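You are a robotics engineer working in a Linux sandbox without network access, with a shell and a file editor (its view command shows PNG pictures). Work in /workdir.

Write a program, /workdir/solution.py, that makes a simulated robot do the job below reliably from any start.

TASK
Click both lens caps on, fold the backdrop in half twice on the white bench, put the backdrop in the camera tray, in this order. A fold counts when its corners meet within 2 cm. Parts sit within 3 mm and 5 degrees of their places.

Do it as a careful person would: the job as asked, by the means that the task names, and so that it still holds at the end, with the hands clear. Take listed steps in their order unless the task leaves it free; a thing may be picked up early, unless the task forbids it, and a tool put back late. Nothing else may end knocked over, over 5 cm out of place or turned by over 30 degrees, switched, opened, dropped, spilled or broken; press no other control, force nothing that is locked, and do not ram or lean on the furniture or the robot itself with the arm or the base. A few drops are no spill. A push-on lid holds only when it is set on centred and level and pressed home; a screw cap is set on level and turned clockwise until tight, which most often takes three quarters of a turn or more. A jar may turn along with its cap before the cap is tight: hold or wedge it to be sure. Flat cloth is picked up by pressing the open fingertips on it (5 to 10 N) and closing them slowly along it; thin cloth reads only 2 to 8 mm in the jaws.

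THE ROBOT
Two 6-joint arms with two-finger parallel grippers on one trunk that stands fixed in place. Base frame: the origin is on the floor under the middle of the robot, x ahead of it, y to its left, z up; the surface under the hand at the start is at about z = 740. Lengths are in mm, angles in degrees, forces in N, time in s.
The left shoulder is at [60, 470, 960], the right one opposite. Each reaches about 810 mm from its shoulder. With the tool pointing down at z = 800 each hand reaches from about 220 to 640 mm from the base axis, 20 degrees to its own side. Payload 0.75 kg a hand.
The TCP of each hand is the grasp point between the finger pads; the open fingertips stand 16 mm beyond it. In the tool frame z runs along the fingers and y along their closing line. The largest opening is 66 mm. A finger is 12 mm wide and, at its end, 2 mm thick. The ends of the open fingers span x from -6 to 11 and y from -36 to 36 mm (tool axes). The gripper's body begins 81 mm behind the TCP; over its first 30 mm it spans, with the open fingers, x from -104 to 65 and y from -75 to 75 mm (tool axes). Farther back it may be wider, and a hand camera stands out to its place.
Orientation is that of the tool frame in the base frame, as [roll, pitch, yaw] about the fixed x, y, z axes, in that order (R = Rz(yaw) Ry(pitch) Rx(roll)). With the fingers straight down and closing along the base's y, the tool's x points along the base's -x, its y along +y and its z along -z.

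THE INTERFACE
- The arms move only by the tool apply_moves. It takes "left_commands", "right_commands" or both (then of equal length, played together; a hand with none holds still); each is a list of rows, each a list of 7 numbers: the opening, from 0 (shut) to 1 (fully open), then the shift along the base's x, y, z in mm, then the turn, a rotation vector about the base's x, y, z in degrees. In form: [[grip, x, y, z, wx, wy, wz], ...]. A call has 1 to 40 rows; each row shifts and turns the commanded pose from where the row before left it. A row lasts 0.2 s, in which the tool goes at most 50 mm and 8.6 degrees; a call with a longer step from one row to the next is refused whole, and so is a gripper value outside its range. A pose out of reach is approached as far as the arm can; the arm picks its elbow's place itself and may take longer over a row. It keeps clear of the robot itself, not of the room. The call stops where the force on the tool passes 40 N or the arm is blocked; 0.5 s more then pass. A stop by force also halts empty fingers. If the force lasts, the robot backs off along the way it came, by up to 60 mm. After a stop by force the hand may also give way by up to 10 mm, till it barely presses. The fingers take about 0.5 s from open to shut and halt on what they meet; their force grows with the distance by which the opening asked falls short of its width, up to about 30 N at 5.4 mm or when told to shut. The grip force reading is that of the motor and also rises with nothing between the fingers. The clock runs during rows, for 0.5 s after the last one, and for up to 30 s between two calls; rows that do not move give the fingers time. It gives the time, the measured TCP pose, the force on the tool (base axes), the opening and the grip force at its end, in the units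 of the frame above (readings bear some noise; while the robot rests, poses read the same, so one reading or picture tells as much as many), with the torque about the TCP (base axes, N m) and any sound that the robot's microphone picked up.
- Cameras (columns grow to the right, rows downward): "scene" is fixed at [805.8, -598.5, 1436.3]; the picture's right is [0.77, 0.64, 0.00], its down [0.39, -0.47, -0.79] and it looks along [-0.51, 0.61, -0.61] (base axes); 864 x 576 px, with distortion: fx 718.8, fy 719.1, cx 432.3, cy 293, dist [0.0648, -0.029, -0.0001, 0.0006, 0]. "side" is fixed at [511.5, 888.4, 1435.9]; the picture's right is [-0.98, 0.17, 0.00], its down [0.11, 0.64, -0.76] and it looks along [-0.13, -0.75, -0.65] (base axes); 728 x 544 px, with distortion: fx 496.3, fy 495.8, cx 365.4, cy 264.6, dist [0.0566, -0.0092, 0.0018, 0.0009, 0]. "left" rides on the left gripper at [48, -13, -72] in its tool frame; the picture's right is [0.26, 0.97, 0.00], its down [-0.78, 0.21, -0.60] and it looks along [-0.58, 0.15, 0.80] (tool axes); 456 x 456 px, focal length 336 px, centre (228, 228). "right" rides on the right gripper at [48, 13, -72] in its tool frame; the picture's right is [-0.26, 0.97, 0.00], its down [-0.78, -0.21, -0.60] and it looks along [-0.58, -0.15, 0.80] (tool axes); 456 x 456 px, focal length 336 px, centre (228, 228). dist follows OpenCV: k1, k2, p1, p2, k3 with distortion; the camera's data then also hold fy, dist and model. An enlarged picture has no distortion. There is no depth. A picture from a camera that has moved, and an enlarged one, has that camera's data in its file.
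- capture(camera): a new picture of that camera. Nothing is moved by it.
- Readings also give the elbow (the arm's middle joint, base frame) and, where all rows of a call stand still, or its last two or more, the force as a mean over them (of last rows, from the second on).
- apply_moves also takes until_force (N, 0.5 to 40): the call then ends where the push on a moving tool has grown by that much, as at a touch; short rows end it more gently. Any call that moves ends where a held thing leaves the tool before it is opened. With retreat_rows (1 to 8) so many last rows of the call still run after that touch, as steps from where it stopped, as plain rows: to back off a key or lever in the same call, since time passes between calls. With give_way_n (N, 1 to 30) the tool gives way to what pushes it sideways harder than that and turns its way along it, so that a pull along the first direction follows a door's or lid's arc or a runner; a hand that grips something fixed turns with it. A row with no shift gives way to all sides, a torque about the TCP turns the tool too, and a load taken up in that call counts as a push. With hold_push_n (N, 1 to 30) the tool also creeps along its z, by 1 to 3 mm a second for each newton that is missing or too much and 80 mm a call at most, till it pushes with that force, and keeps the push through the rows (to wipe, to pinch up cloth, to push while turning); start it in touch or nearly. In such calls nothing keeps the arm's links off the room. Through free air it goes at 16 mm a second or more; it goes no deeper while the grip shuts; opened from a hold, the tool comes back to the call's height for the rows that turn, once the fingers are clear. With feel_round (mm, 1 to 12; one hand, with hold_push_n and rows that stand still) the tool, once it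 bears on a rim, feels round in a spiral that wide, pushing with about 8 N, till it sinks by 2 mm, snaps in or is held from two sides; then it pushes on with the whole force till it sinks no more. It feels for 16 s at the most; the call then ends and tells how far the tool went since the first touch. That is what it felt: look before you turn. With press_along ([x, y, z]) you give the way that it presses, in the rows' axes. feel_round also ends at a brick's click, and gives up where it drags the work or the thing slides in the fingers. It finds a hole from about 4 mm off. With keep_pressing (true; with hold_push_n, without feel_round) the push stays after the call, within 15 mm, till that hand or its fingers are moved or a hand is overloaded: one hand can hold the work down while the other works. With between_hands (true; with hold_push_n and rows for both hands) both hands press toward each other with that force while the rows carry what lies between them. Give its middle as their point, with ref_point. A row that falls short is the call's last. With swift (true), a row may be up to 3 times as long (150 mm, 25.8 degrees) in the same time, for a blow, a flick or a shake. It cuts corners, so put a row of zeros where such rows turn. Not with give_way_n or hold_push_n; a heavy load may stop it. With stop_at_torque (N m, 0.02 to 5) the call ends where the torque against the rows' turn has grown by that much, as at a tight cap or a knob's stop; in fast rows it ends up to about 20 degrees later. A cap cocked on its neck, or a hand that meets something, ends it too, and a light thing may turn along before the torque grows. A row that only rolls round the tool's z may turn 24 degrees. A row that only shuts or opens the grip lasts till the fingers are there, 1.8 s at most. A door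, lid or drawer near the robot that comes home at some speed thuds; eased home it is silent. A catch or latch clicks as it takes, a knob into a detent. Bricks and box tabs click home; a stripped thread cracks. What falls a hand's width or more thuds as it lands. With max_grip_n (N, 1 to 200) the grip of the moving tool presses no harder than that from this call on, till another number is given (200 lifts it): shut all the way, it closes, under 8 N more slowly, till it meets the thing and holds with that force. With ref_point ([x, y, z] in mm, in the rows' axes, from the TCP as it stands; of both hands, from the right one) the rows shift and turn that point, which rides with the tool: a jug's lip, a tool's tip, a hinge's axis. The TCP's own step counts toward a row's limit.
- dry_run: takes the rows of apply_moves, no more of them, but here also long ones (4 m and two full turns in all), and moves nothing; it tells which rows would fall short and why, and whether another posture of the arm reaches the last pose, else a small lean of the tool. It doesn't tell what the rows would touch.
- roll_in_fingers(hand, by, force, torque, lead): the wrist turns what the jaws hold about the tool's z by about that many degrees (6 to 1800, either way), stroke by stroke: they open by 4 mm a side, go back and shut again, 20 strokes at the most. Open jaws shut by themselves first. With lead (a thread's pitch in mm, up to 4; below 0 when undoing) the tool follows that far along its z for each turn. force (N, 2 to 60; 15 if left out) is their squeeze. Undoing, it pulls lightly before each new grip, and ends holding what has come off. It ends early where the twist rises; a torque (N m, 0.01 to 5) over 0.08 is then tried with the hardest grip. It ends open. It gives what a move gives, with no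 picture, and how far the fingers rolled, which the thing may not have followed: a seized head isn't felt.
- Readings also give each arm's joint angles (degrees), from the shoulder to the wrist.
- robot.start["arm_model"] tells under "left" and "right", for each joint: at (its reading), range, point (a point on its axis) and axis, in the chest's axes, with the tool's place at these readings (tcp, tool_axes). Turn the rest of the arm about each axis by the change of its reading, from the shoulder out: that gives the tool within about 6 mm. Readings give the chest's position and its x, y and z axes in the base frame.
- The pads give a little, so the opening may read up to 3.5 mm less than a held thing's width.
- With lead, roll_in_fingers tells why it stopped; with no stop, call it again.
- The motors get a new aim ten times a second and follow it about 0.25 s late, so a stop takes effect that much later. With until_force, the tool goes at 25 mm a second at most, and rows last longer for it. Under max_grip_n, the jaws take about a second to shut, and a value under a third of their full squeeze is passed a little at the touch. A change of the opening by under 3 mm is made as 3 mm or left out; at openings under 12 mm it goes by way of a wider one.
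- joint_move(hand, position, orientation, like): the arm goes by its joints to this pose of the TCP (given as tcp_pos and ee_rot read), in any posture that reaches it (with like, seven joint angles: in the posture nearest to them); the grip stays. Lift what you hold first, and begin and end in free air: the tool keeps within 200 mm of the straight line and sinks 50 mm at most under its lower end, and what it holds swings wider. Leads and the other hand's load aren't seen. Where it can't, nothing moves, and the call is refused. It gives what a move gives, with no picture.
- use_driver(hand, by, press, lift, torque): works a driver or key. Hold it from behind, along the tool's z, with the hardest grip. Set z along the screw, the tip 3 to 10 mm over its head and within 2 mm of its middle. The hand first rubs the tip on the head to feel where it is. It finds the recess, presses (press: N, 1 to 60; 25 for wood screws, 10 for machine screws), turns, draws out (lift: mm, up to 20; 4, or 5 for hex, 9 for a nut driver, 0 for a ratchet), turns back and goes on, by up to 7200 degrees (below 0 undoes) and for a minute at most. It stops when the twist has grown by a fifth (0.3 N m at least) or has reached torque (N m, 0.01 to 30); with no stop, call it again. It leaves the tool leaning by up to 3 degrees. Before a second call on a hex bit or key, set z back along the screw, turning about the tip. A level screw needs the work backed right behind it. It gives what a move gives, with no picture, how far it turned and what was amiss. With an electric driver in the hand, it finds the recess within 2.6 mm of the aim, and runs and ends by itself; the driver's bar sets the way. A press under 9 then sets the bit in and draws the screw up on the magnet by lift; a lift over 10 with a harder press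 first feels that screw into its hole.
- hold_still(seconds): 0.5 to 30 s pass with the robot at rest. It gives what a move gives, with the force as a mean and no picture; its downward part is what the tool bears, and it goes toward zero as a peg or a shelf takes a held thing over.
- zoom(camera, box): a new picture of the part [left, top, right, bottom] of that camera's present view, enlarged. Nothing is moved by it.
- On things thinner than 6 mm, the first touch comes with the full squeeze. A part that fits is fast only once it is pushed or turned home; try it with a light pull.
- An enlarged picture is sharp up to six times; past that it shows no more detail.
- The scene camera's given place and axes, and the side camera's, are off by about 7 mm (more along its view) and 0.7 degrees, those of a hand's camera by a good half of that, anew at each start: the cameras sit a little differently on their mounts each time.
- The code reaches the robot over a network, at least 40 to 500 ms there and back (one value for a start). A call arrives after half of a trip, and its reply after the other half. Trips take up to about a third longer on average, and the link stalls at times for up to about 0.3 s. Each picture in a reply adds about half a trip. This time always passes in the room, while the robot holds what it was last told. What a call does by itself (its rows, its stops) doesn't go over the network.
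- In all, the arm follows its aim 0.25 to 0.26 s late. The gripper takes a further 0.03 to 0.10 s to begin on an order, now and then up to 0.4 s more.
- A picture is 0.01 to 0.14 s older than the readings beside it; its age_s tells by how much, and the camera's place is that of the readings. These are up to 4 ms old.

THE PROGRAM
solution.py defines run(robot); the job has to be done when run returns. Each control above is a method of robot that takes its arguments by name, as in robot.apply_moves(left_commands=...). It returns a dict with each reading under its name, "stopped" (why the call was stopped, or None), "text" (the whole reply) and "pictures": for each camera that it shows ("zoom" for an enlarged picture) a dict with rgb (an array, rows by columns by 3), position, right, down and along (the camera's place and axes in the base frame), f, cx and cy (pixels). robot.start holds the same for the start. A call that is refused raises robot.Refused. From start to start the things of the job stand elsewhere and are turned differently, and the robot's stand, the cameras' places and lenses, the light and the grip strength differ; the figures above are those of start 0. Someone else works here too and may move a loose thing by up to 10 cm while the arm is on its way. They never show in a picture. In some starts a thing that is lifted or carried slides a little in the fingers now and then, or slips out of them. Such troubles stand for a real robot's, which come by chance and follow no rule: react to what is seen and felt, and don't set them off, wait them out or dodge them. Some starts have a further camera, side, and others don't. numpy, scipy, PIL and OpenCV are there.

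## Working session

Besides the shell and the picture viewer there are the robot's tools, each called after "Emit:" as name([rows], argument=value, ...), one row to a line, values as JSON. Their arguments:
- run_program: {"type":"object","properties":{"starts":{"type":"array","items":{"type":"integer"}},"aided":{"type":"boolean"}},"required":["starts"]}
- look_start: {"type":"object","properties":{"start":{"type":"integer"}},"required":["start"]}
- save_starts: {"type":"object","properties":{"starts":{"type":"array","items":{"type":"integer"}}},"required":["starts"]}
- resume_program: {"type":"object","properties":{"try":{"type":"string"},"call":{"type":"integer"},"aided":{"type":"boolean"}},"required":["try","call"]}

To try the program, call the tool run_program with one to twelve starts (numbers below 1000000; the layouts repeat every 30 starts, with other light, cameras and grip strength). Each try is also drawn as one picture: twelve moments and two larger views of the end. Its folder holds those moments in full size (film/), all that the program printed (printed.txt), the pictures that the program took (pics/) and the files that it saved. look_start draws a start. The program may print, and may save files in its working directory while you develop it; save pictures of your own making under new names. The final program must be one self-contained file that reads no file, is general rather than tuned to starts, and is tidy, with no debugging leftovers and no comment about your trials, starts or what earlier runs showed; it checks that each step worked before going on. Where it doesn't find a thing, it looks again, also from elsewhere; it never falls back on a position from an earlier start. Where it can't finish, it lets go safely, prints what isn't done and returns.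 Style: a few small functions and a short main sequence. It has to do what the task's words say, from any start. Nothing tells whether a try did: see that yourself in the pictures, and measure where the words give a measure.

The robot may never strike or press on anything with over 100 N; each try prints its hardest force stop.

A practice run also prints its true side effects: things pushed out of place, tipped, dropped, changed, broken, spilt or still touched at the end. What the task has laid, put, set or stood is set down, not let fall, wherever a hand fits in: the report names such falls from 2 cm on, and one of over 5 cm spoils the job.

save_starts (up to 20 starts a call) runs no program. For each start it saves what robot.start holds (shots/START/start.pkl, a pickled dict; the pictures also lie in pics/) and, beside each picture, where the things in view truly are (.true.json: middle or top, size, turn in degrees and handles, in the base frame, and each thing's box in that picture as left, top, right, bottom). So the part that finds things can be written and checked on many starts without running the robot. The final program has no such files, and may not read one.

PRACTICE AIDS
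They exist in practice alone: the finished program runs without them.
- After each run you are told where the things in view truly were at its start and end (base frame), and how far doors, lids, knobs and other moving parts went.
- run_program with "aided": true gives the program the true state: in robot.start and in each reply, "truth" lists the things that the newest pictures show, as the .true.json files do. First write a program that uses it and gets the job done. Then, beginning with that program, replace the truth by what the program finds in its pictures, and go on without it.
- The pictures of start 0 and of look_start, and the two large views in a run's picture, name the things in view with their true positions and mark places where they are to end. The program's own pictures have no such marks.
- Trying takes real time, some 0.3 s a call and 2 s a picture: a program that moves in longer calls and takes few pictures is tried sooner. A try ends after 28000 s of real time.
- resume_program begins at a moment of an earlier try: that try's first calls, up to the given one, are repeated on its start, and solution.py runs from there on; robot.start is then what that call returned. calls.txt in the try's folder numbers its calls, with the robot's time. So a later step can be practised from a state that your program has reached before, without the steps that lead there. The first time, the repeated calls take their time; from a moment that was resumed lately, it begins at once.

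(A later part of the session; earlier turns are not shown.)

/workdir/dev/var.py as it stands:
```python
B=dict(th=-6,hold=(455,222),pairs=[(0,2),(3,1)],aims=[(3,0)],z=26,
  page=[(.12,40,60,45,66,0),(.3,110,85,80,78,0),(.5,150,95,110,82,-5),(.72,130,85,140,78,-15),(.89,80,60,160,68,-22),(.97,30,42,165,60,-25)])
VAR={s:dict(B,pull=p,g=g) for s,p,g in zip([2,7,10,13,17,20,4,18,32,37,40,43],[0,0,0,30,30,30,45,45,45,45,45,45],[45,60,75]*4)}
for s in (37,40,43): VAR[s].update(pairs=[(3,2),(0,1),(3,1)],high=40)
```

```bash
cd /workdir; wc -l dev/*.py; cat solution.py
```

```text
  104 dev/cal.py
    8 dev/cal2.py
   31 dev/cal3.py
  170 dev/caps.py
  143 dev/cloth.py
   10 dev/col.py
  365 dev/core.py
   47 dev/dbg.py
  152 dev/exp2.py
  181 dev/fold.py
   31 dev/ik.py
   33 dev/lens.py
   62 dev/lib0.py
   15 dev/mo.py
   16 dev/mont.py
   12 dev/ms.py
    8 dev/t.py
   12 dev/tips.py
   18 dev/tips2.py
    4 dev/var.py
 1422 total
import sys; sys.path.insert(0,'/workdir/dev')
from dbg import *
from exp2 import *
from var import VAR
def run(robot):
    V.update(VAR[start_no()]); log(V)
    rig=Rig(Count(robot)); calibrate(rig)
    try:
        smooth(rig); check('flat',rig)
        fold1(rig); check('lay1',rig)
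        fold2(rig); check('page',rig); stow(rig)
    except Trouble as e: log('TROUBLE',e); snap(rig,'trouble')
```

```bash
cd /workdir; cat dev/core.py
```

```text
"""Cap the stereo camera's lenses, fold the backdrop twice and lay it in the camera tray.

Lengths are in mm, angles in degrees. A pose is (place of the fingertips, tool axes).
"""
from collections import namedtuple
from dataclasses import dataclass, replace

import cv2
import numpy as np
from scipy import ndimage
from scipy.optimize import least_squares
from scipy.spatial.transform import Rotation

HANDS = ("left", "right")
SIGN = {"left": 1.0, "right": -1.0}
UP = np.array([0.0, 0.0, 1.0])
BENCH = 740.0
CLOTH = BENCH + 1.0
OPENING = 66.0
TIP = np.array([3.0, 0.0, 16.0])            # middle of the fingertips in the tool frame
WRIST, REACH = 216.0, 570.0                 # fingertips to wrist, and wrist to shoulder at the most
TIP_CORNER = np.array([8.0, 33.0, 16.0])    # the corner of an open fingertip that its camera sees

Pose = namedtuple("Pose", "p R")
Corner = namedtuple("Corner", "p out")


class Trouble(Exception):
    """A step that could not be finished."""


# ---------------------------------------------------------------- geometry

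def norm(v):
    return np.linalg.norm(v, axis=-1)


def unit(v):
    return np.asarray(v, float) / norm(v)[..., None]


def rot(degrees):
    return cv2.Rodrigues(np.radians(np.asarray(degrees, float)))[0]


def rotvec(R):
    return Rotation.from_matrix(R).as_rotvec(degrees=True)


def at(xy, z):
    return np.array([xy[0], xy[1], z], float)


def bearing(v):
    return np.degrees(np.arctan2(v[1], v[0]))


def heading(yaw):
    return rot(yaw * UP)[:, 0]


def down(yaw=0.0, lean=0.0):
    """Fingers down, the camera looking toward yaw, the tips leaning that way."""
    return rot(yaw * UP) @ rot([0, -lean, 0]) @ np.diag([-1.0, 1.0, -1.0])


# ---------------------------------------------------------------- robot and cameras

@dataclass
class View:
    """A white-balanced picture with its camera's pose and what that pose hangs on."""
    camera: str
    rgb: np.ndarray
    origin: np.ndarray
    axes: np.ndarray
    f: float
    centre: np.ndarray
    mount: Pose
    twists: np.ndarray

    def corrected(self, errors):
        """errors: six joint offsets, then the camera's turn and shift on its mount."""
        turn, shift = np.split(self.twists @ errors[:6], 2)
        p, R = self.mount
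        return replace(self, origin=p + shift + rot(turn) @ (self.origin - p + R @ errors[9:]),
                       axes=self.axes @ (rot(turn) @ rot(R @ errors[6:9])).T)

    def project(self, points):
        q = (np.asarray(points) - self.origin) @ self.axes.T
        return self.centre + self.f * q[..., :2] / np.maximum(q[..., 2:], 1.0)

    def onto(self, pixels, z):
        """Where the pixels' rays meet the level z."""
        q = (np.asarray(pixels, float) - self.centre) / self.f
        rays = q @ self.axes[:2] + self.axes[2]
        return self.origin + rays * (z - self.origin[2]) / np.minimum(rays[..., 2:], -1e-3)


class Arm:
    """One arm's last readings and the TCP pose that it was last told to take."""

    def __init__(self, hand, start):
        self.hand, self.model = hand, start["arm_model"][hand]
        self.chest = Pose(np.array(start["chest position"]), np.array(start["chest axes"]).T)
        self.shoulder = self.chest.p + self.chest.R @ self.model["point"][1]
        self.read(start)
        self.aim, self.opening = self.tcp, OPENING

    def read(self, reply):
        value = lambda name: np.array(reply[f"{self.hand}_{name}"], float)
        self.tcp = Pose(value("tcp_pos"), Rotation.from_euler("xyz", value("ee_rot"), degrees=True).as_matrix())
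        self.force, self.width, self.joints = value("force"), float(value("width")), value("joint angles")
        (p, R), twists = self.chest, []
        for angle, zero, axis, point in zip(self.joints, *map(self.model.get, ("at", "axis", "point"))):
            if any(axis):
                axis, point = R @ axis, p + R @ point
                twists.append(np.r_[axis, np.radians(np.cross(axis, self.tcp.p - point))])
                Q = rot(axis * (angle - zero))
                p, R = point + Q @ (p - point), Q @ R
        self.twists = np.array(twists).T


class Rig:
    """The robot, with poses and pictures corrected by the calibration."""

    def __init__(self, robot):
        self.robot = robot
        self.arms = {hand: Arm(hand, robot.start) for hand in HANDS}
        self.errors = {camera: np.zeros(12) for camera in HANDS + ("scene",)}
        self.white, self.size = {}, {}
        for camera, picture in robot.start["pictures"].items():
            level = picture["rgb"].min(axis=2)
            self.white[camera] = np.median(picture["rgb"][level >= np.percentile(level, 80)], axis=0)
            self.size[camera] = np.array(level.shape[::-1])

    def pose(self, hand):
        arm = self.arms[hand]
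        turn, shift = np.split(arm.twists @ self.errors[hand][:6], 2)
        R = rot(turn) @ arm.tcp.R
        return Pose(arm.tcp.p + shift + R @ TIP, R)

    def leaned(self, hand, p, R):
        """The pose with the least lean, away from the shoulder, at which the arm reaches p."""
        away = p - self.arms[hand].shoulder
        axis = unit(np.cross(away, UP))
        turns = (rot(axis * lean) @ R for lean in range(0, 60, 2))
        return Pose(p, next((Q for Q in turns if norm(away - WRIST * Q[:, 2]) < REACH), R))

    def raw_view(self, camera, box=None):
        box = np.r_[0, 0, self.size[camera]] if box is None else box
        shot = self.robot.zoom(camera=camera, box=[int(v) for v in box])["pictures"]["zoom"]
        arm = self.arms.get(camera)
        rgb = cv2.GaussianBlur((shot["rgb"] / self.white[camera]).astype(np.float32), (0, 0), 1.0)
        return View(camera, rgb, np.array(shot["position"]), np.array([shot[k] for k in ("right", "down", "along")]),
                    shot["f"], np.array([shot["cx"], shot["cy"]]) - 0.5,
                    arm.tcp if arm else Pose(np.array(shot["position"]), np.eye(3)),
                    arm.twists if arm else np.zeros((6, 6)))

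    def view(self, camera, box=None):
        return self.raw_view(camera, box).corrected(self.errors[camera])

    def box(self, view, point, radius):
        """The part of a whole view that shows a ball round the point."""
        half = max(view.f * radius / norm(point - view.origin), self.size[view.camera].min() / 12)
        half = min(half, self.size[view.camera].min() / 2)
        middle = np.clip(view.project(point), half, self.size[view.camera] - half)
        return np.r_[middle - half, middle + half]

    def play(self, rows, **options):
        """Run rows {hand: [[opening, shift, turn], ...]}; false if the robot stopped them."""
        for first in range(0, len(next(iter(rows.values()))), 40):
            part = {hand: np.array(r[first:first + 40], float) for hand, r in rows.items()}
            self.reply = self.robot.apply_moves(**options, **{
                f"{hand}_commands": (r / np.r_[OPENING, np.ones(6)]).tolist() for hand, r in part.items()})
            cut = self.reply["stopped"] or "out of reach" in self.reply["text"]
            for hand, arm in self.arms.items():
                arm.read(self.reply)
                for row in part.get(hand, []):
                    arm.opening, arm.aim = row[0], arm.tcp if cut else Pose(arm.aim.p + row[1:4], rot(row[4:]) @ arm.aim.R)
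            if cut:
                return False
        return True

    def move(self, goals, speed=150.0, opening=None, onward=False, **options):
        """Take hands through poses {hand: pose or list}. onward keeps the aim's lead over the tool."""
        legs = {}
        for hand, poses in goals.items():
            arm, now = self.arms[hand], self.pose(hand)
            base = arm.aim if onward else arm.tcp
            aims = [arm.aim] + [Pose(base.p + (g.p - g.R @ TIP) - (now.p - now.R @ TIP), base.R @ now.R.T @ g.R)
                                for g in (poses if isinstance(poses, list) else [poses])]
            legs[hand] = np.array([np.r_[b.p - a.p, rotvec(b.R @ a.R.T)] for a, b in zip(aims, aims[1:])])
        counts = np.max([np.maximum(norm(leg[:, :3]) / (0.2 * speed), norm(leg[:, 3:]) / 8.0)
                         for leg in legs.values()], axis=0).astype(int) + 1
        return self.play({hand: [np.r_[self.arms[hand].opening if opening is None else opening, step]
                                 for step in np.repeat(leg / counts[:, None], counts, axis=0)]
                          for hand, leg in legs.items()}, **options)

    def settle(self, goals, within=1.5, tries=3):
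        """Take up what the soft joints lag behind the goals."""
        for _ in range(tries):
            off = {hand: goal for hand, goal in goals.items()
                   if max(norm(goal.p - self.pose(hand).p), 2 * norm(rotvec(goal.R @ self.pose(hand).R.T))) > within}
            if not off:
                break
            self.move(off, onward=True)

    def flip_wrist(self, hand, goal):
        """Go to a pose with the forearm rolled half round and the wrist bent the other way."""
        arm, now = self.arms[hand], self.pose(hand)
        like = arm.joints * [1, 1, 1, 1, 1, -1, 1] - [0, 0, 0, 0, 180 * np.sign(arm.joints[4]), 0, 0]
        arm.aim = Pose(arm.tcp.p + (goal.p - goal.R @ TIP) - (now.p - now.R @ TIP), arm.tcp.R @ now.R.T @ goal.R)
        self.reply = self.robot.joint_move(hand=hand, position=arm.aim.p.tolist(), like=like.tolist(),
                                           orientation=Rotation.from_matrix(arm.aim.R).as_euler("xyz", degrees=True).tolist())
        arm.read(self.reply)

    def shift(self, shifts, speed=60.0):
        """Shift the aims {hand: vector}."""
        count = int(max(norm(s) for s in shifts.values()) / (0.2 * speed)) + 1
        return self.play({hand: [np.r_[self.arms[hand].opening, s / count, 0, 0, 0]] * count
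                          for hand, s in shifts.items()})

    def grip(self, hands, opening, rows=1):
        return self.play({hand: [np.r_[o, np.zeros(6)] for o in np.linspace(self.arms[hand].opening, opening, rows + 1)[1:]]
                          for hand in hands})


# ---------------------------------------------------------------- seeing

def green(view):
    r, g, b = np.moveaxis(view.rgb, 2, 0)
    return (g - np.maximum((r + b) / 2, np.maximum(r, b) - 0.05)) / (g + 0.05) > 0.125


def hidden(view):
    """Pixels beside the fingers, other dark things or the picture's border."""
    mask = ndimage.binary_opening((view.rgb[..., 1] < 0.33) & ~green(view), iterations=2)
    return ndimage.binary_dilation(mask, iterations=4, border_value=1)


def contours(mask):
    found = cv2.findContours(mask.astype(np.uint8), cv2.RETR_EXTERNAL, cv2.CHAIN_APPROX_NONE)[0]
    return [c[:, 0] for c in found if len(c) > 20]


def area(points):
    return cv2.contourArea(np.float32(points[:, :2]))


def in_reach(point):
    return 200 < point[0] < 800 and abs(point[1]) < 650


def cloth_outline(views, z=CLOTH):
    """The outline of the largest green patch on the bench, pieced together from the views."""
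    plan, origin = np.zeros((1600, 1000), np.uint8), np.array([0, -800])
    for view in views:
        for points in (view.onto(c, z) for c in contours(green(view))):
            if in_reach(points.mean(axis=0)):
                cv2.fillPoly(plan, [np.int32(np.round(points[:, :2] - origin))], 1)
    outline = max((c for c in contours(plan) if area(c) > 8000), key=area, default=None)
    return None if outline is None else np.c_[outline + origin, np.full(len(outline), z)]


def outer_corners(outline):
    """The four points of an outline that reach farthest along its diagonals, anticlockwise."""
    yaw = (cv2.minAreaRect(np.float32(outline[:, :2]))[2] + 45) % 90 - 45
    ways = [heading(yaw + turn) for turn in (135, 225, 315, 45)]
    return [Corner(outline[np.argmax(outline @ way)], way) for way in ways]


def find_corner(view, guess, radius=50.0, edge=22.0):
    """The cloth corner near a guess, as the crossing of its two edges; None unless plainly seen."""
    best, covered = None, hidden(view)
    for pixels in contours(green(view)):
        points = view.onto(pixels, guess.p[2])
        reach = np.where(norm(points - guess.p) < radius, points @ guess.out, -np.inf)
        if np.isfinite(reach.max()) and (best is None or reach.max() > best[0]):
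            best = reach.max(), np.roll(points, -reach.argmax(), axis=0), np.roll(pixels, -reach.argmax(), axis=0)
    if best is None:
        return None
    _, points, pixels = best
    lines, seen = [], ~covered[pixels[:, 1], pixels[:, 0]]
    for run, clear in ((points, seen), (points[::-1], seen[::-1])):
        far = norm(run - points[0])
        end = np.argmax((far > edge) | ~clear)
        part = run[:end][far[:end] > 3]
        if len(part) < 4 or far[end] < 0.6 * edge:
            return None
        middle = part.mean(axis=0)
        way = np.linalg.svd(part - middle, full_matrices=False)[2][0]
        lines.append((middle, way * np.sign(way @ (middle - points[0]))))
    (a, u), (b, v) = lines
    if abs(u @ v) > 0.65:
        return None
    point = a + u * np.cross(b - a, v)[2] / np.cross(u, v)[2]
    return Corner(point, -unit(u + v)) if norm(point - points[0]) < 6 else None


def fingertips(views):
    """The open fingertips' corners, as (point, pixel), from the pixels that are dark in every view."""
    view, found = views[0], []
    dark = np.max([v.rgb[..., 1] + green(v) for v in views], axis=0) < 0.5
    labels = ndimage.label(ndimage.binary_opening(dark))[0]
    for side in (-1, 1):
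        corner = TIP_CORNER * [1, side, 1]
        points = view.mount.p + np.array([corner, corner + [1, -0.8 * side, 0], corner + [0, 8 * side, -25]]) @ view.mount.R.T
        pixel, beyond, shank = view.project(points)
        spots = np.argwhere(labels > 0)[:, ::-1]
        finger = labels[tuple(spots[norm(spots - shank).argmin()][::-1])]
        spots = np.argwhere(labels == finger)[:, ::-1]
        spots, way = spots[norm(spots - pixel) < 70], unit(beyond - pixel)
        reach = spots @ way
        found.append((points[0], spots[reach > reach.max() - 1].mean(axis=0) + 1.5 * way))
    return found


# ---------------------------------------------------------------- calibration

def adjust(sights, tips, marks):
    """Fit every camera's errors and the marks' places to sights (view, mark number, pixel)."""
    cameras = HANDS + ("scene",)
    spread = np.r_[np.tile(np.r_[0.8, 0.8, 0.8, 1.8, 1.8, 1.8, [0.35] * 3, [6.0] * 3], 2),
                   [1.0] * 6, [0.6] * 3, [7.0] * 3, np.tile([40.0, 40.0, 0.7], len(marks))]

    def unpack(x):
        x = x * spread
        return dict(zip(cameras, x[:36].reshape(3, 12))), marks + x[36:].reshape(-1, 3)

    def misfit(x):
        errors, places = unpack(x)
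        gaps = [(v.corrected(errors[v.camera]).project(places[i]) - pixel) * 500 / v.f for v, i, pixel in sights]
        gaps += [v.corrected(np.r_[np.zeros(6), errors[v.camera][6:]]).project(p) - pixel for v, p, pixel in tips]
        return np.concatenate([g / (1 + g @ g / 9) ** 0.25 for g in gaps] + [x])

    fit = least_squares(misfit, np.zeros(len(spread)), max_nfev=40)
    return unpack(fit.x) + (norm(fit.fun[:-len(spread)].reshape(-1, 2)),)


def calibrate(rig):
    """Find the arms' and cameras' errors from the cloth's corners, seen from several sides."""
    whole = rig.raw_view("scene")
    outline = cloth_outline([whole])
    middle = outline.mean(axis=0)
    close = rig.raw_view("scene", rig.box(whole, middle, 1.1 * norm(outline - middle).max()))
    corners = [find_corner(close, c) or c for c in outer_corners(cloth_outline([close]))]
    views, tips = {"scene": [close], "left": [], "right": []}, []
    for back, aside, height, yaw in ((130, 170, 300, 45), (40, 240, 240, 85), (170, 170, 200, 15), (30, 150, 130, 10)):
        rig.move({hand: Pose(middle + [-back, SIGN[hand] * aside, height], down(-SIGN[hand] * yaw)) for hand in HANDS},
                 speed=220, opening=OPENING)
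        rig.grip(HANDS, OPENING)
        for hand in HANDS:
            views[hand].append(rig.raw_view(hand))
    for hand in HANDS:
        tips += [(views[hand][0], *tip) for tip in fingertips(views[hand])]
    for radius in (70, 25):
        sights = []
        for raw in sum(views.values(), []):
            view = raw.corrected(rig.errors[raw.camera])
            found = [find_corner(view, corner, radius) for corner in corners]
            sights += [(raw, i, view.project(c.p)) for i, c in enumerate(found) if c]
        rig.errors, places, gaps = adjust(sights, tips, np.array([at(c.p, CLOTH) for c in corners]))
        corners = [Corner(p, c.out) for p, c in zip(places, corners)]
    rig.dbg = views, sights, tips, gaps
    return corners
```

```bash
cd /workdir; cat dev/exp2.py; cat dev/var.py; cat dev/dbg.py; cat dev/g.sh
```

```text
from fold import *
def spread2(rig):
    corners = near_corners(rig, survey(rig, 'a'))
    d = V['d']
    pinch_edges(rig, {h: Corner(c.p + d * heading(bearing(c.out) - SIGN[h] * 135), heading(bearing(c.out) - SIGN[h] * 45))
                      for h, c in corners.items()}, 14)
    top, span = DEPTH - d + 20, WIDTH - 28
    ways = ((430, 220, 50, 150), (400, top + 10, 0, 100), (280, top, 0, 80), (295, top - 20, 0, 60), (390, top - 90, 0, 120), (515, 80, 0, 120), (575, 32, 0, 60)) if V['flip'] else \
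           ((480, 260, 40, 150), (560, top, 0, 100), (625, top - 15, 0, 80), (520, top - 85, 0, 120), (370, 70, 0, 120), (300, 30, 0, 60))
    for x, z, slack, speed in ways:
        carry(rig, x, 25, z, span - slack, speed)
    rig.grip(HANDS, 50, rows=2)
    rise(rig, HANDS, BENCH + 150)

def both(rig, s, z, tilts, span=384):
    th = V['th']; n, a = heading(th), heading(th + 90); O = at(V['hold'], BENCH + z) - 192 * a + s * n
    return {h: rig.leaned(h, O + SIGN[h] * span / 2 * a, rot(th * UP) @ rot([0, -t, 0]) @ down(-SIGN[h] * 90)) for h, t in zip(HANDS, tilts)}
LAY = ((90, 190, 80, (15, 0)), (205, 175, 80, (40, 35)), (190, 155, 40, (45, 32)), (120, 125, 80, (50, 30)), (25, 45, 80, (55, 30)), (0, 25, 80, (55, 30)))
def fold1(rig):
    corners = near_corners(rig, survey(rig, 'b'))
    left = unit(corners["left"].p - corners["right"].p)
    pinch_edges(rig, {h: Corner(c.p + DEPTH / 2 * np.cross(left, UP), SIGN[h] * left) for h, c in corners.items()}, 16)
    rise(rig, HANDS, BENCH + 190, 80)
    for s, z, speed, tilts in LAY:
        rig.move(both(rig, s, z, tilts, V.get('span', 378)), speed); pr(rig, f'lay{s}')
def pr(rig, tag):
    T = cloth(rig)
    if T is not None: Q = rot(-V['th'] * UP); log('PAIR', tag, Q @ (T[0] - T[3]), Q @ (T[1] - T[2]), [rig.arms[h].width for h in HANDS])
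def page_goals(start, length, th):
    n, a = heading(th), heading(th + 90)
    for share, ahead, z, roll, tilt, yaw in V['page']:
        R = tilted(th + yaw, tilt)
        yield share, Pose(at(start, BENCH + z) + ahead * n - share * length * a, rot(roll * R[:, 2]) @ R)
def fold2(rig):
    th = V['th']; n, a = heading(th), heading(th + 90)
    cam = ('side',) if 'side' in rig.size else ('scene',)
    if V['deep']:
        rig.grip(["left"], 22, rows=2)
        p = rig.pose('left').p
        rig.move({"left": [Pose(p + 10 * n - 15 * a, tilted(th + 4, 55)), Pose(p + 22 * n - 30 * a, tilted(th + 12, 55)), Pose(p + V['deep'] * n - 22 * a - 3 * UP, tilted(th + 12, 55))]}, 40, onward=True); show(rig, 'deep', ['left'])
        shut(rig, ["left"]); pr(rig, 'deep'); snap(rig, 'deep', ('scene',), rig.pose('left').p, 120)
    rig.grip(["right"], 30, rows=2)
    rise(rig, ["right"], BENCH + 140)
    rig.move({"right": Pose(np.array([380, -380, BENCH + 300]), down())}, opening=OPENING)
    T = cloth(rig); start = rig.pose('left').p
    th = bearing(T[0] + T[3] - T[1] - T[2]) - 90; length = 2 * (start - T.mean(0)) @ heading(th + 90); log('TH', th, length)
    Q = rot(-th * UP); o = at(start, 740) - length / 2 * heading(th + 90)
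    for k, (share, goal) in enumerate(page_goals(start, length, th)):
        rig.move({"left": goal}, speed=V.get('v', 100)); show(rig, 'page', ['left'])
        if k in V['snaps']: snap(rig, 'page', cam, o + 80 * n + 40 * UP, 200)
        T = cloth(rig); log('PG', (Q @ (rig.pose('left').p - o)).round(), (Q @ (T[0] - o)).round(), (Q @ (T[3] - o)).round())
    rp(rig, 'page', Q)
    rig.grip(["left"], 18, rows=3)
    p, R = rig.pose("left")
    back = p - (45 + V['deep']) * R[:, 2]
    rig.move({"left": [Pose(back, R), Pose(back + 80 * UP, R)]}, speed=80)
    rp(rig, 'folded', Q); snap(rig, 'end', ('scene',), o + 80 * n - 90 * a, 150)
def rp(rig, tag, Q):
    T = cloth(rig)
    if T is not None: log('REP', tag, max(norm(a - b) for a in T for b in T).round(), ((T - (T[1] + T[2]) / 2) @ Q.T)[:, :2].round().astype(int).tolist())

FLAT = [np.array([455 + x * DEPTH / 2, 25 + y * WIDTH / 2, CLOTH]) for x, y in ((-1, 1), (-1, -1), (1, -1), (1, 1))]
def four_corners(rig, tag=''):
    rig.move({h: Pose(np.array([335, 25 + SIGN[h] * 185, BENCH + 230]), down(0, -12)) for h in HANDS}, 200, OPENING)
    views = {camera: rig.view(camera) for camera in HANDS + ("scene",)}
    outline = cloth_outline(views.values())
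    rough = outer_corners(outline)
    corners = [find_corner(views[h], c, 25, 30) or c for c, h in zip(rough, ("left", "right", "right", "left"))]
    for v in views.values(): save(f'sv_{tag}_{v.camera}', v, [c.p for c in corners])
    T = cloth(rig); P = np.array([c.p for c in corners])
    log('FOUR', tag, area(outline).__round__(), norm(P - np.roll(P, 1, 0)).round(), 'true', norm(T - np.roll(T, 1, 0)).round(), norm(T[0] - T[2]).round(), norm(T[1] - T[3]).round(), 'err', (P - T)[:, :2].round().astype(int).tolist(), [int(a is not b) for a, b in zip(corners, rough)])
    return corners
def draw_apart(rig, corners, pair):
    pair = dict(zip(HANDS, pair))
    pull = unit(FLAT[pair["left"]] - FLAT[pair["right"]])
    inset = V.get('inset', 32)
    touch(rig, {h: rig.leaned(h, corners[i].p - inset * corners[i].out, down()) for h, i in pair.items()}, 0, V.get('depth', 3)); show(rig, 'press')
    z = {h: rig.pose(h).p[2] for h in HANDS}
    rig.move({h: Pose(at(FLAT[i] - inset * unit(np.sign(FLAT[i] - np.mean(FLAT, axis=0))) + SIGN[h] * V.get('over', 15) * pull, z[h]), rig.pose(h).R) for h, i in pair.items()}, 70, onward=True); show(rig, 'drawn')
    rise(rig, HANDS, BENCH + 70)
def smooth(rig):
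    for k, pair in enumerate(V['pairs']):
        corners = four_corners(rig, str(k))
        rig.move({h: rig.leaned(h, corners[i].p - 32 * corners[i].out + 70 * UP, down()) for h, i in zip(HANDS, pair)}, opening=0)
        draw_apart(rig, corners, pair)
def fold1(rig):
    c = [c.p for c in four_corners(rig, 'f')]
    pinch_edges(rig, {h: Corner((a + b) / 2, SIGN[h] * unit(np.cross(UP, b - a))) for h, a, b in zip(HANDS, c[:2], c[:1:-1])}, 16)
    rise(rig, HANDS, BENCH + 190, 80)
    for s, z, speed, tilts in LAY:
        rig.move(both(rig, s, z, tilts, V.get('span', 378)), speed); pr(rig, f'lay{s}')

def corner_near(rig, guess, tag, radius=40):
    view = close_up(rig, "right", guess.p, 70)
    found = find_corner(view, guess, radius, 18)
    T = cloth(rig); save(tag, view, [(found or guess).p]); log('SEEN', tag, found and found.p, 'guess', guess.p, T[:, :2].round().tolist())
    return found
def fold2(rig):
    start, end = rig.pose("left").p, rig.pose("right").p
    th = bearing(start - end) - 90; n, a = heading(th), heading(th + 90); Q = rot(-th * UP); length = norm(start - end)
    rig.grip(["right"], 30, rows=2)
    rise(rig, ["right"], BENCH + 140)
    guess = Corner(at(end + 150 * n - 12 * a, CLOTH + 1), unit(n - a))
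    watch = rig.leaned("right", guess.p + [25, -95, 150], down(100, 5))
    rig.move({"right": watch}, opening=OPENING)
    lower_corner = corner_near(rig, guess, 'lower') or guess
    for share, goal in page_goals(start, length, th):
        rig.move({"left": goal}, speed=V.get('v', 100))
    rp(rig, 'way', Q)
    for k, aim in enumerate(V['aims']):
        expect = np.array(V['aims'][k - 1] if k else (38, 30))
        upper = corner_near(rig, Corner(lower_corner.p + expect[0] * n + expect[1] * a, unit(n - .7 * a)), f'upper{k}', 25)
        dx, dy = np.array(aim) - (expect if upper is None else ((upper.p - lower_corner.p) @ n, (upper.p - lower_corner.p) @ a))
        p, R = rig.pose("left"); step = dx * n + (dy - .65 * dx) * a; log('STEP', dx.round(1), dy.round(1))
        rig.move({"left": Pose(at(p + step, BENCH + V['z']), R)}, 40, onward=True); show(rig, 'step', ['left']); rp(rig, f'step{k}', Q)
    if V['pull']:
        goal = rig.leaned("right", lower_corner.p - 30 * lower_corner.out + 6 * UP, down())
        rig.move({"right": Pose(goal.p + 90 * UP, goal.R)}, opening=0)
        touch(rig, {"right": goal}, 0, V.get('pd', 2)); show(rig, 'pin', ['right'])
        rig.shift({"left": -V['pull'] * n}, 40); show(rig, 'pulled'); rp(rig, 'pulled', Q)
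    rig.grip(["left"], 18, rows=3)
    p, R = rig.pose("left")
    back = p - 45 * R[:, 2]
    rig.move({"left": [Pose(back, R), Pose(back + 80 * UP, R)]}, speed=80)
    rise(rig, ["right"], BENCH + 140)
    rp(rig, 'folded', Q); snap(rig, 'fold', ('scene',), end + 70 * n + 90 * a, 150)

def stow(rig):
    rig.move({"right": Pose(np.array([460, -200, BENCH + 230]), down(50))}, opening=OPENING)
    rig.flip_wrist("left", Pose(np.array([400, 60, BENCH + 160]), tilted(-5, 55)))
    views = [rig.view(c) for c in HANDS + ("scene",)]
    corners = outer_corners(cloth_outline(views, BENCH + 5))
    along = unit(corners[0].p - corners[1].p)
    guess = Corner(corners[1].p + V['g'] * along, np.cross(UP, along))
    edge = find_edge(views[1], *guess) or guess
    save('packet', views[1], [c.p for c in corners] + [edge.p]); log('packet', [c.p for c in corners], edge, bearing(-guess.out))
    rig.move({"right": Pose(np.array([330, -330, BENCH + 250]), down())})
    yaw, skew = bearing(-guess.out) - 10, -10
    R = tilted(yaw, 55)
    goal = Pose(at(edge.p - 25 * heading(yaw), BENCH) + 24 * R[:, 1] * np.sign(R[2, 1]), R)
    rig.move({"left": Pose(goal.p + 70 * UP, R)}, opening=44)
    touch(rig, {"left": goal}, 44, 2); show(rig, 'down', ['left'])
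    rig.shift({"left": (33 + V['bite']) * heading(yaw)}, speed=30); show(rig, 'slid', ['left'])
    shut(rig, ["left"]); show(rig, 'shut', ['left']); rp(rig, 'shut', rot((skew - yaw) * UP))
    x, high, az = 378 + V['g'], V['high'], V['az'] + skew
    for k, (x, y, z, tilt, yaw) in enumerate([(420, 0, 40, 55, -35), (410, 120, 55 + high / 2, 55, -62), (x, 200, 65 + high, 50, az + 10), (x, 270, 68 + high, 45, az), (x, 340, 62 + high, 45, az),
                                              (x, 400, 50 + high * .6, 45, az), (x, 440, 40, 40, az), (x, 470, 28, 35, az)]):
        rig.move({"left": Pose(np.array([x, y, BENCH + z]), tilted(yaw, tilt))}, V['speed']); show(rig, 'carry', ['left'])
        if k in (2, 5): rp(rig, f'c{k}', rot(90 * UP))
    rig.grip(["left"], 50, rows=3)
    p, R = rig.pose("left").p, tilted(az, 15)
    rig.move({"left": [Pose(p, R), Pose(p + 130 * UP, R)]}, 60, 60); rp(rig, 'end', rot(90 * UP)); snap(rig, 'end', ('scene',), (465, 405, 750), 170)
B=dict(th=-6,hold=(455,222),pairs=[(0,2),(3,1)],aims=[(3,0)],z=26,
  page=[(.12,40,60,45,66,0),(.3,110,85,80,78,0),(.5,150,95,110,82,-5),(.72,130,85,140,78,-15),(.89,80,60,160,68,-22),(.97,30,42,165,60,-25)])
VAR={s:dict(B,pull=p,g=g) for s,p,g in zip([2,7,10,13,17,20,4,18,32,37,40,43],[0,0,0,30,30,30,45,45,45,45,45,45],[45,60,75]*4)}
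for s in (37,40,43): VAR[s].update(pairs=[(3,2),(0,1),(3,1)],high=40)
import sys,time,pickle,os
from core import *
np.set_printoptions(precision=1,suppress=True,linewidth=220)
_f=None
def log(*a):
    global _f
    if _f is None: _f=open('log.txt','a')
    print(*a,file=_f,flush=True)
def show(rig,tag,hs=HANDS):
    r=getattr(rig,'reply',rig.robot.start)
    for h in hs:
        a=rig.arms[h]; p=rig.pose(h)
        log(f"{r['t']:6.1f} {tag:9s} {h[0]} p{p.p} z{np.degrees(p.R[:2,2])} lag{a.tcp.p-a.aim.p} F{a.force} w{a.width}", *[l[:150] for l in [l for l in r['text'].split('\n') if not l.startswith(('t:','left_','right_','chest','left joints','right joints','stops so'))]])
def truth(rig,name):
    r=getattr(rig,'reply',rig.robot.start)
    return [t for t in r.get('truth',[]) if t['name']==name]
def cloth(rig,tag=''):
    for th in truth(rig,'backdrop'):
        c=np.array(th['own_corners']); log('   cloth',tag,str(c.astype(int).tolist()).replace(' ',''),'open',th['lies_open'],'top',th['top_z'],'sides',norm(c-np.roll(c,1,0)).round(), {k:v for k,v in th.items() if k not in('name','own_corners','corners','lies_open','top_z','box','centre')} or ''); return c
def img(v): return np.ascontiguousarray((np.clip(v.rgb,0,1.15)[...,::-1]*220).astype(np.uint8))
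def save(name,v,pts=()):
    im=img(v)
    for p in pts: cv2.drawMarker(im,tuple(int(round(x)) for x in np.clip(p if len(p)==2 else v.project(p),-999,9999)),(255,0,255),0,12)
    cv2.imwrite(name+'.png',im)
class Count:
    def __init__(s,robot,n=0): s._r=robot; s.n=n; s.start=robot.start; s.Refused=robot.Refused
    def __getattr__(s,k):
        f=getattr(s._r,k)
        def g(**kw): s.n+=1; return f(**kw)
        return g
def start_no(): return int(os.getcwd().split('start')[-1].split('_')[0])
def check(name,rig,*extra):
    d={k:v for k,v in rig.__dict__.items() if k not in('robot','dbg')}
    pickle.dump((rig.robot.n,d,extra),open(name+'.pkl','wb')); log('CHECK',name,rig.robot.n)
def restore(robot,path):
    n,d,extra=pickle.load(open('/workdir/runs/'+path+'.pkl','rb')); rig=Rig.__new__(Rig); rig.__dict__.update(d); rig.robot=Count(robot,n); return (rig,)+tuple(extra)
_n=[0]
def snap(rig,tag,cams=('scene',),at_=(420,30,830),rad=300):
    _n[0]+=1
    for c in cams:
        if c in HANDS: v=rig.view(c)
        else:
            if not hasattr(rig,'whole'): rig.whole={}
            if c not in rig.whole: rig.errors.setdefault(c,np.zeros(12)); rig.whole[c]=rig.view(c)
            v=rig.view(c,rig.box(rig.whole[c],np.array(at_,float),rad))
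        save(f's{_n[0]:02d}_{tag}_{c[:2]}',v)
    cloth(rig,tag)
#!/bin/bash
# g.sh run pattern [width]: compact grep of logs
for d in $(ls -dv /workdir/runs/$1_start*); do echo -n "${d##*start}: "; grep -E "$2" $d/log.txt | tr -s ' ' | sed 's/\. /,/g; s/\.\]/]/g; s/\[ /[/g; s/\.0\b//g; s/, /,/g' | cut -c1-${3:-200} | tr '\n' "${4:- }"; echo; done
```

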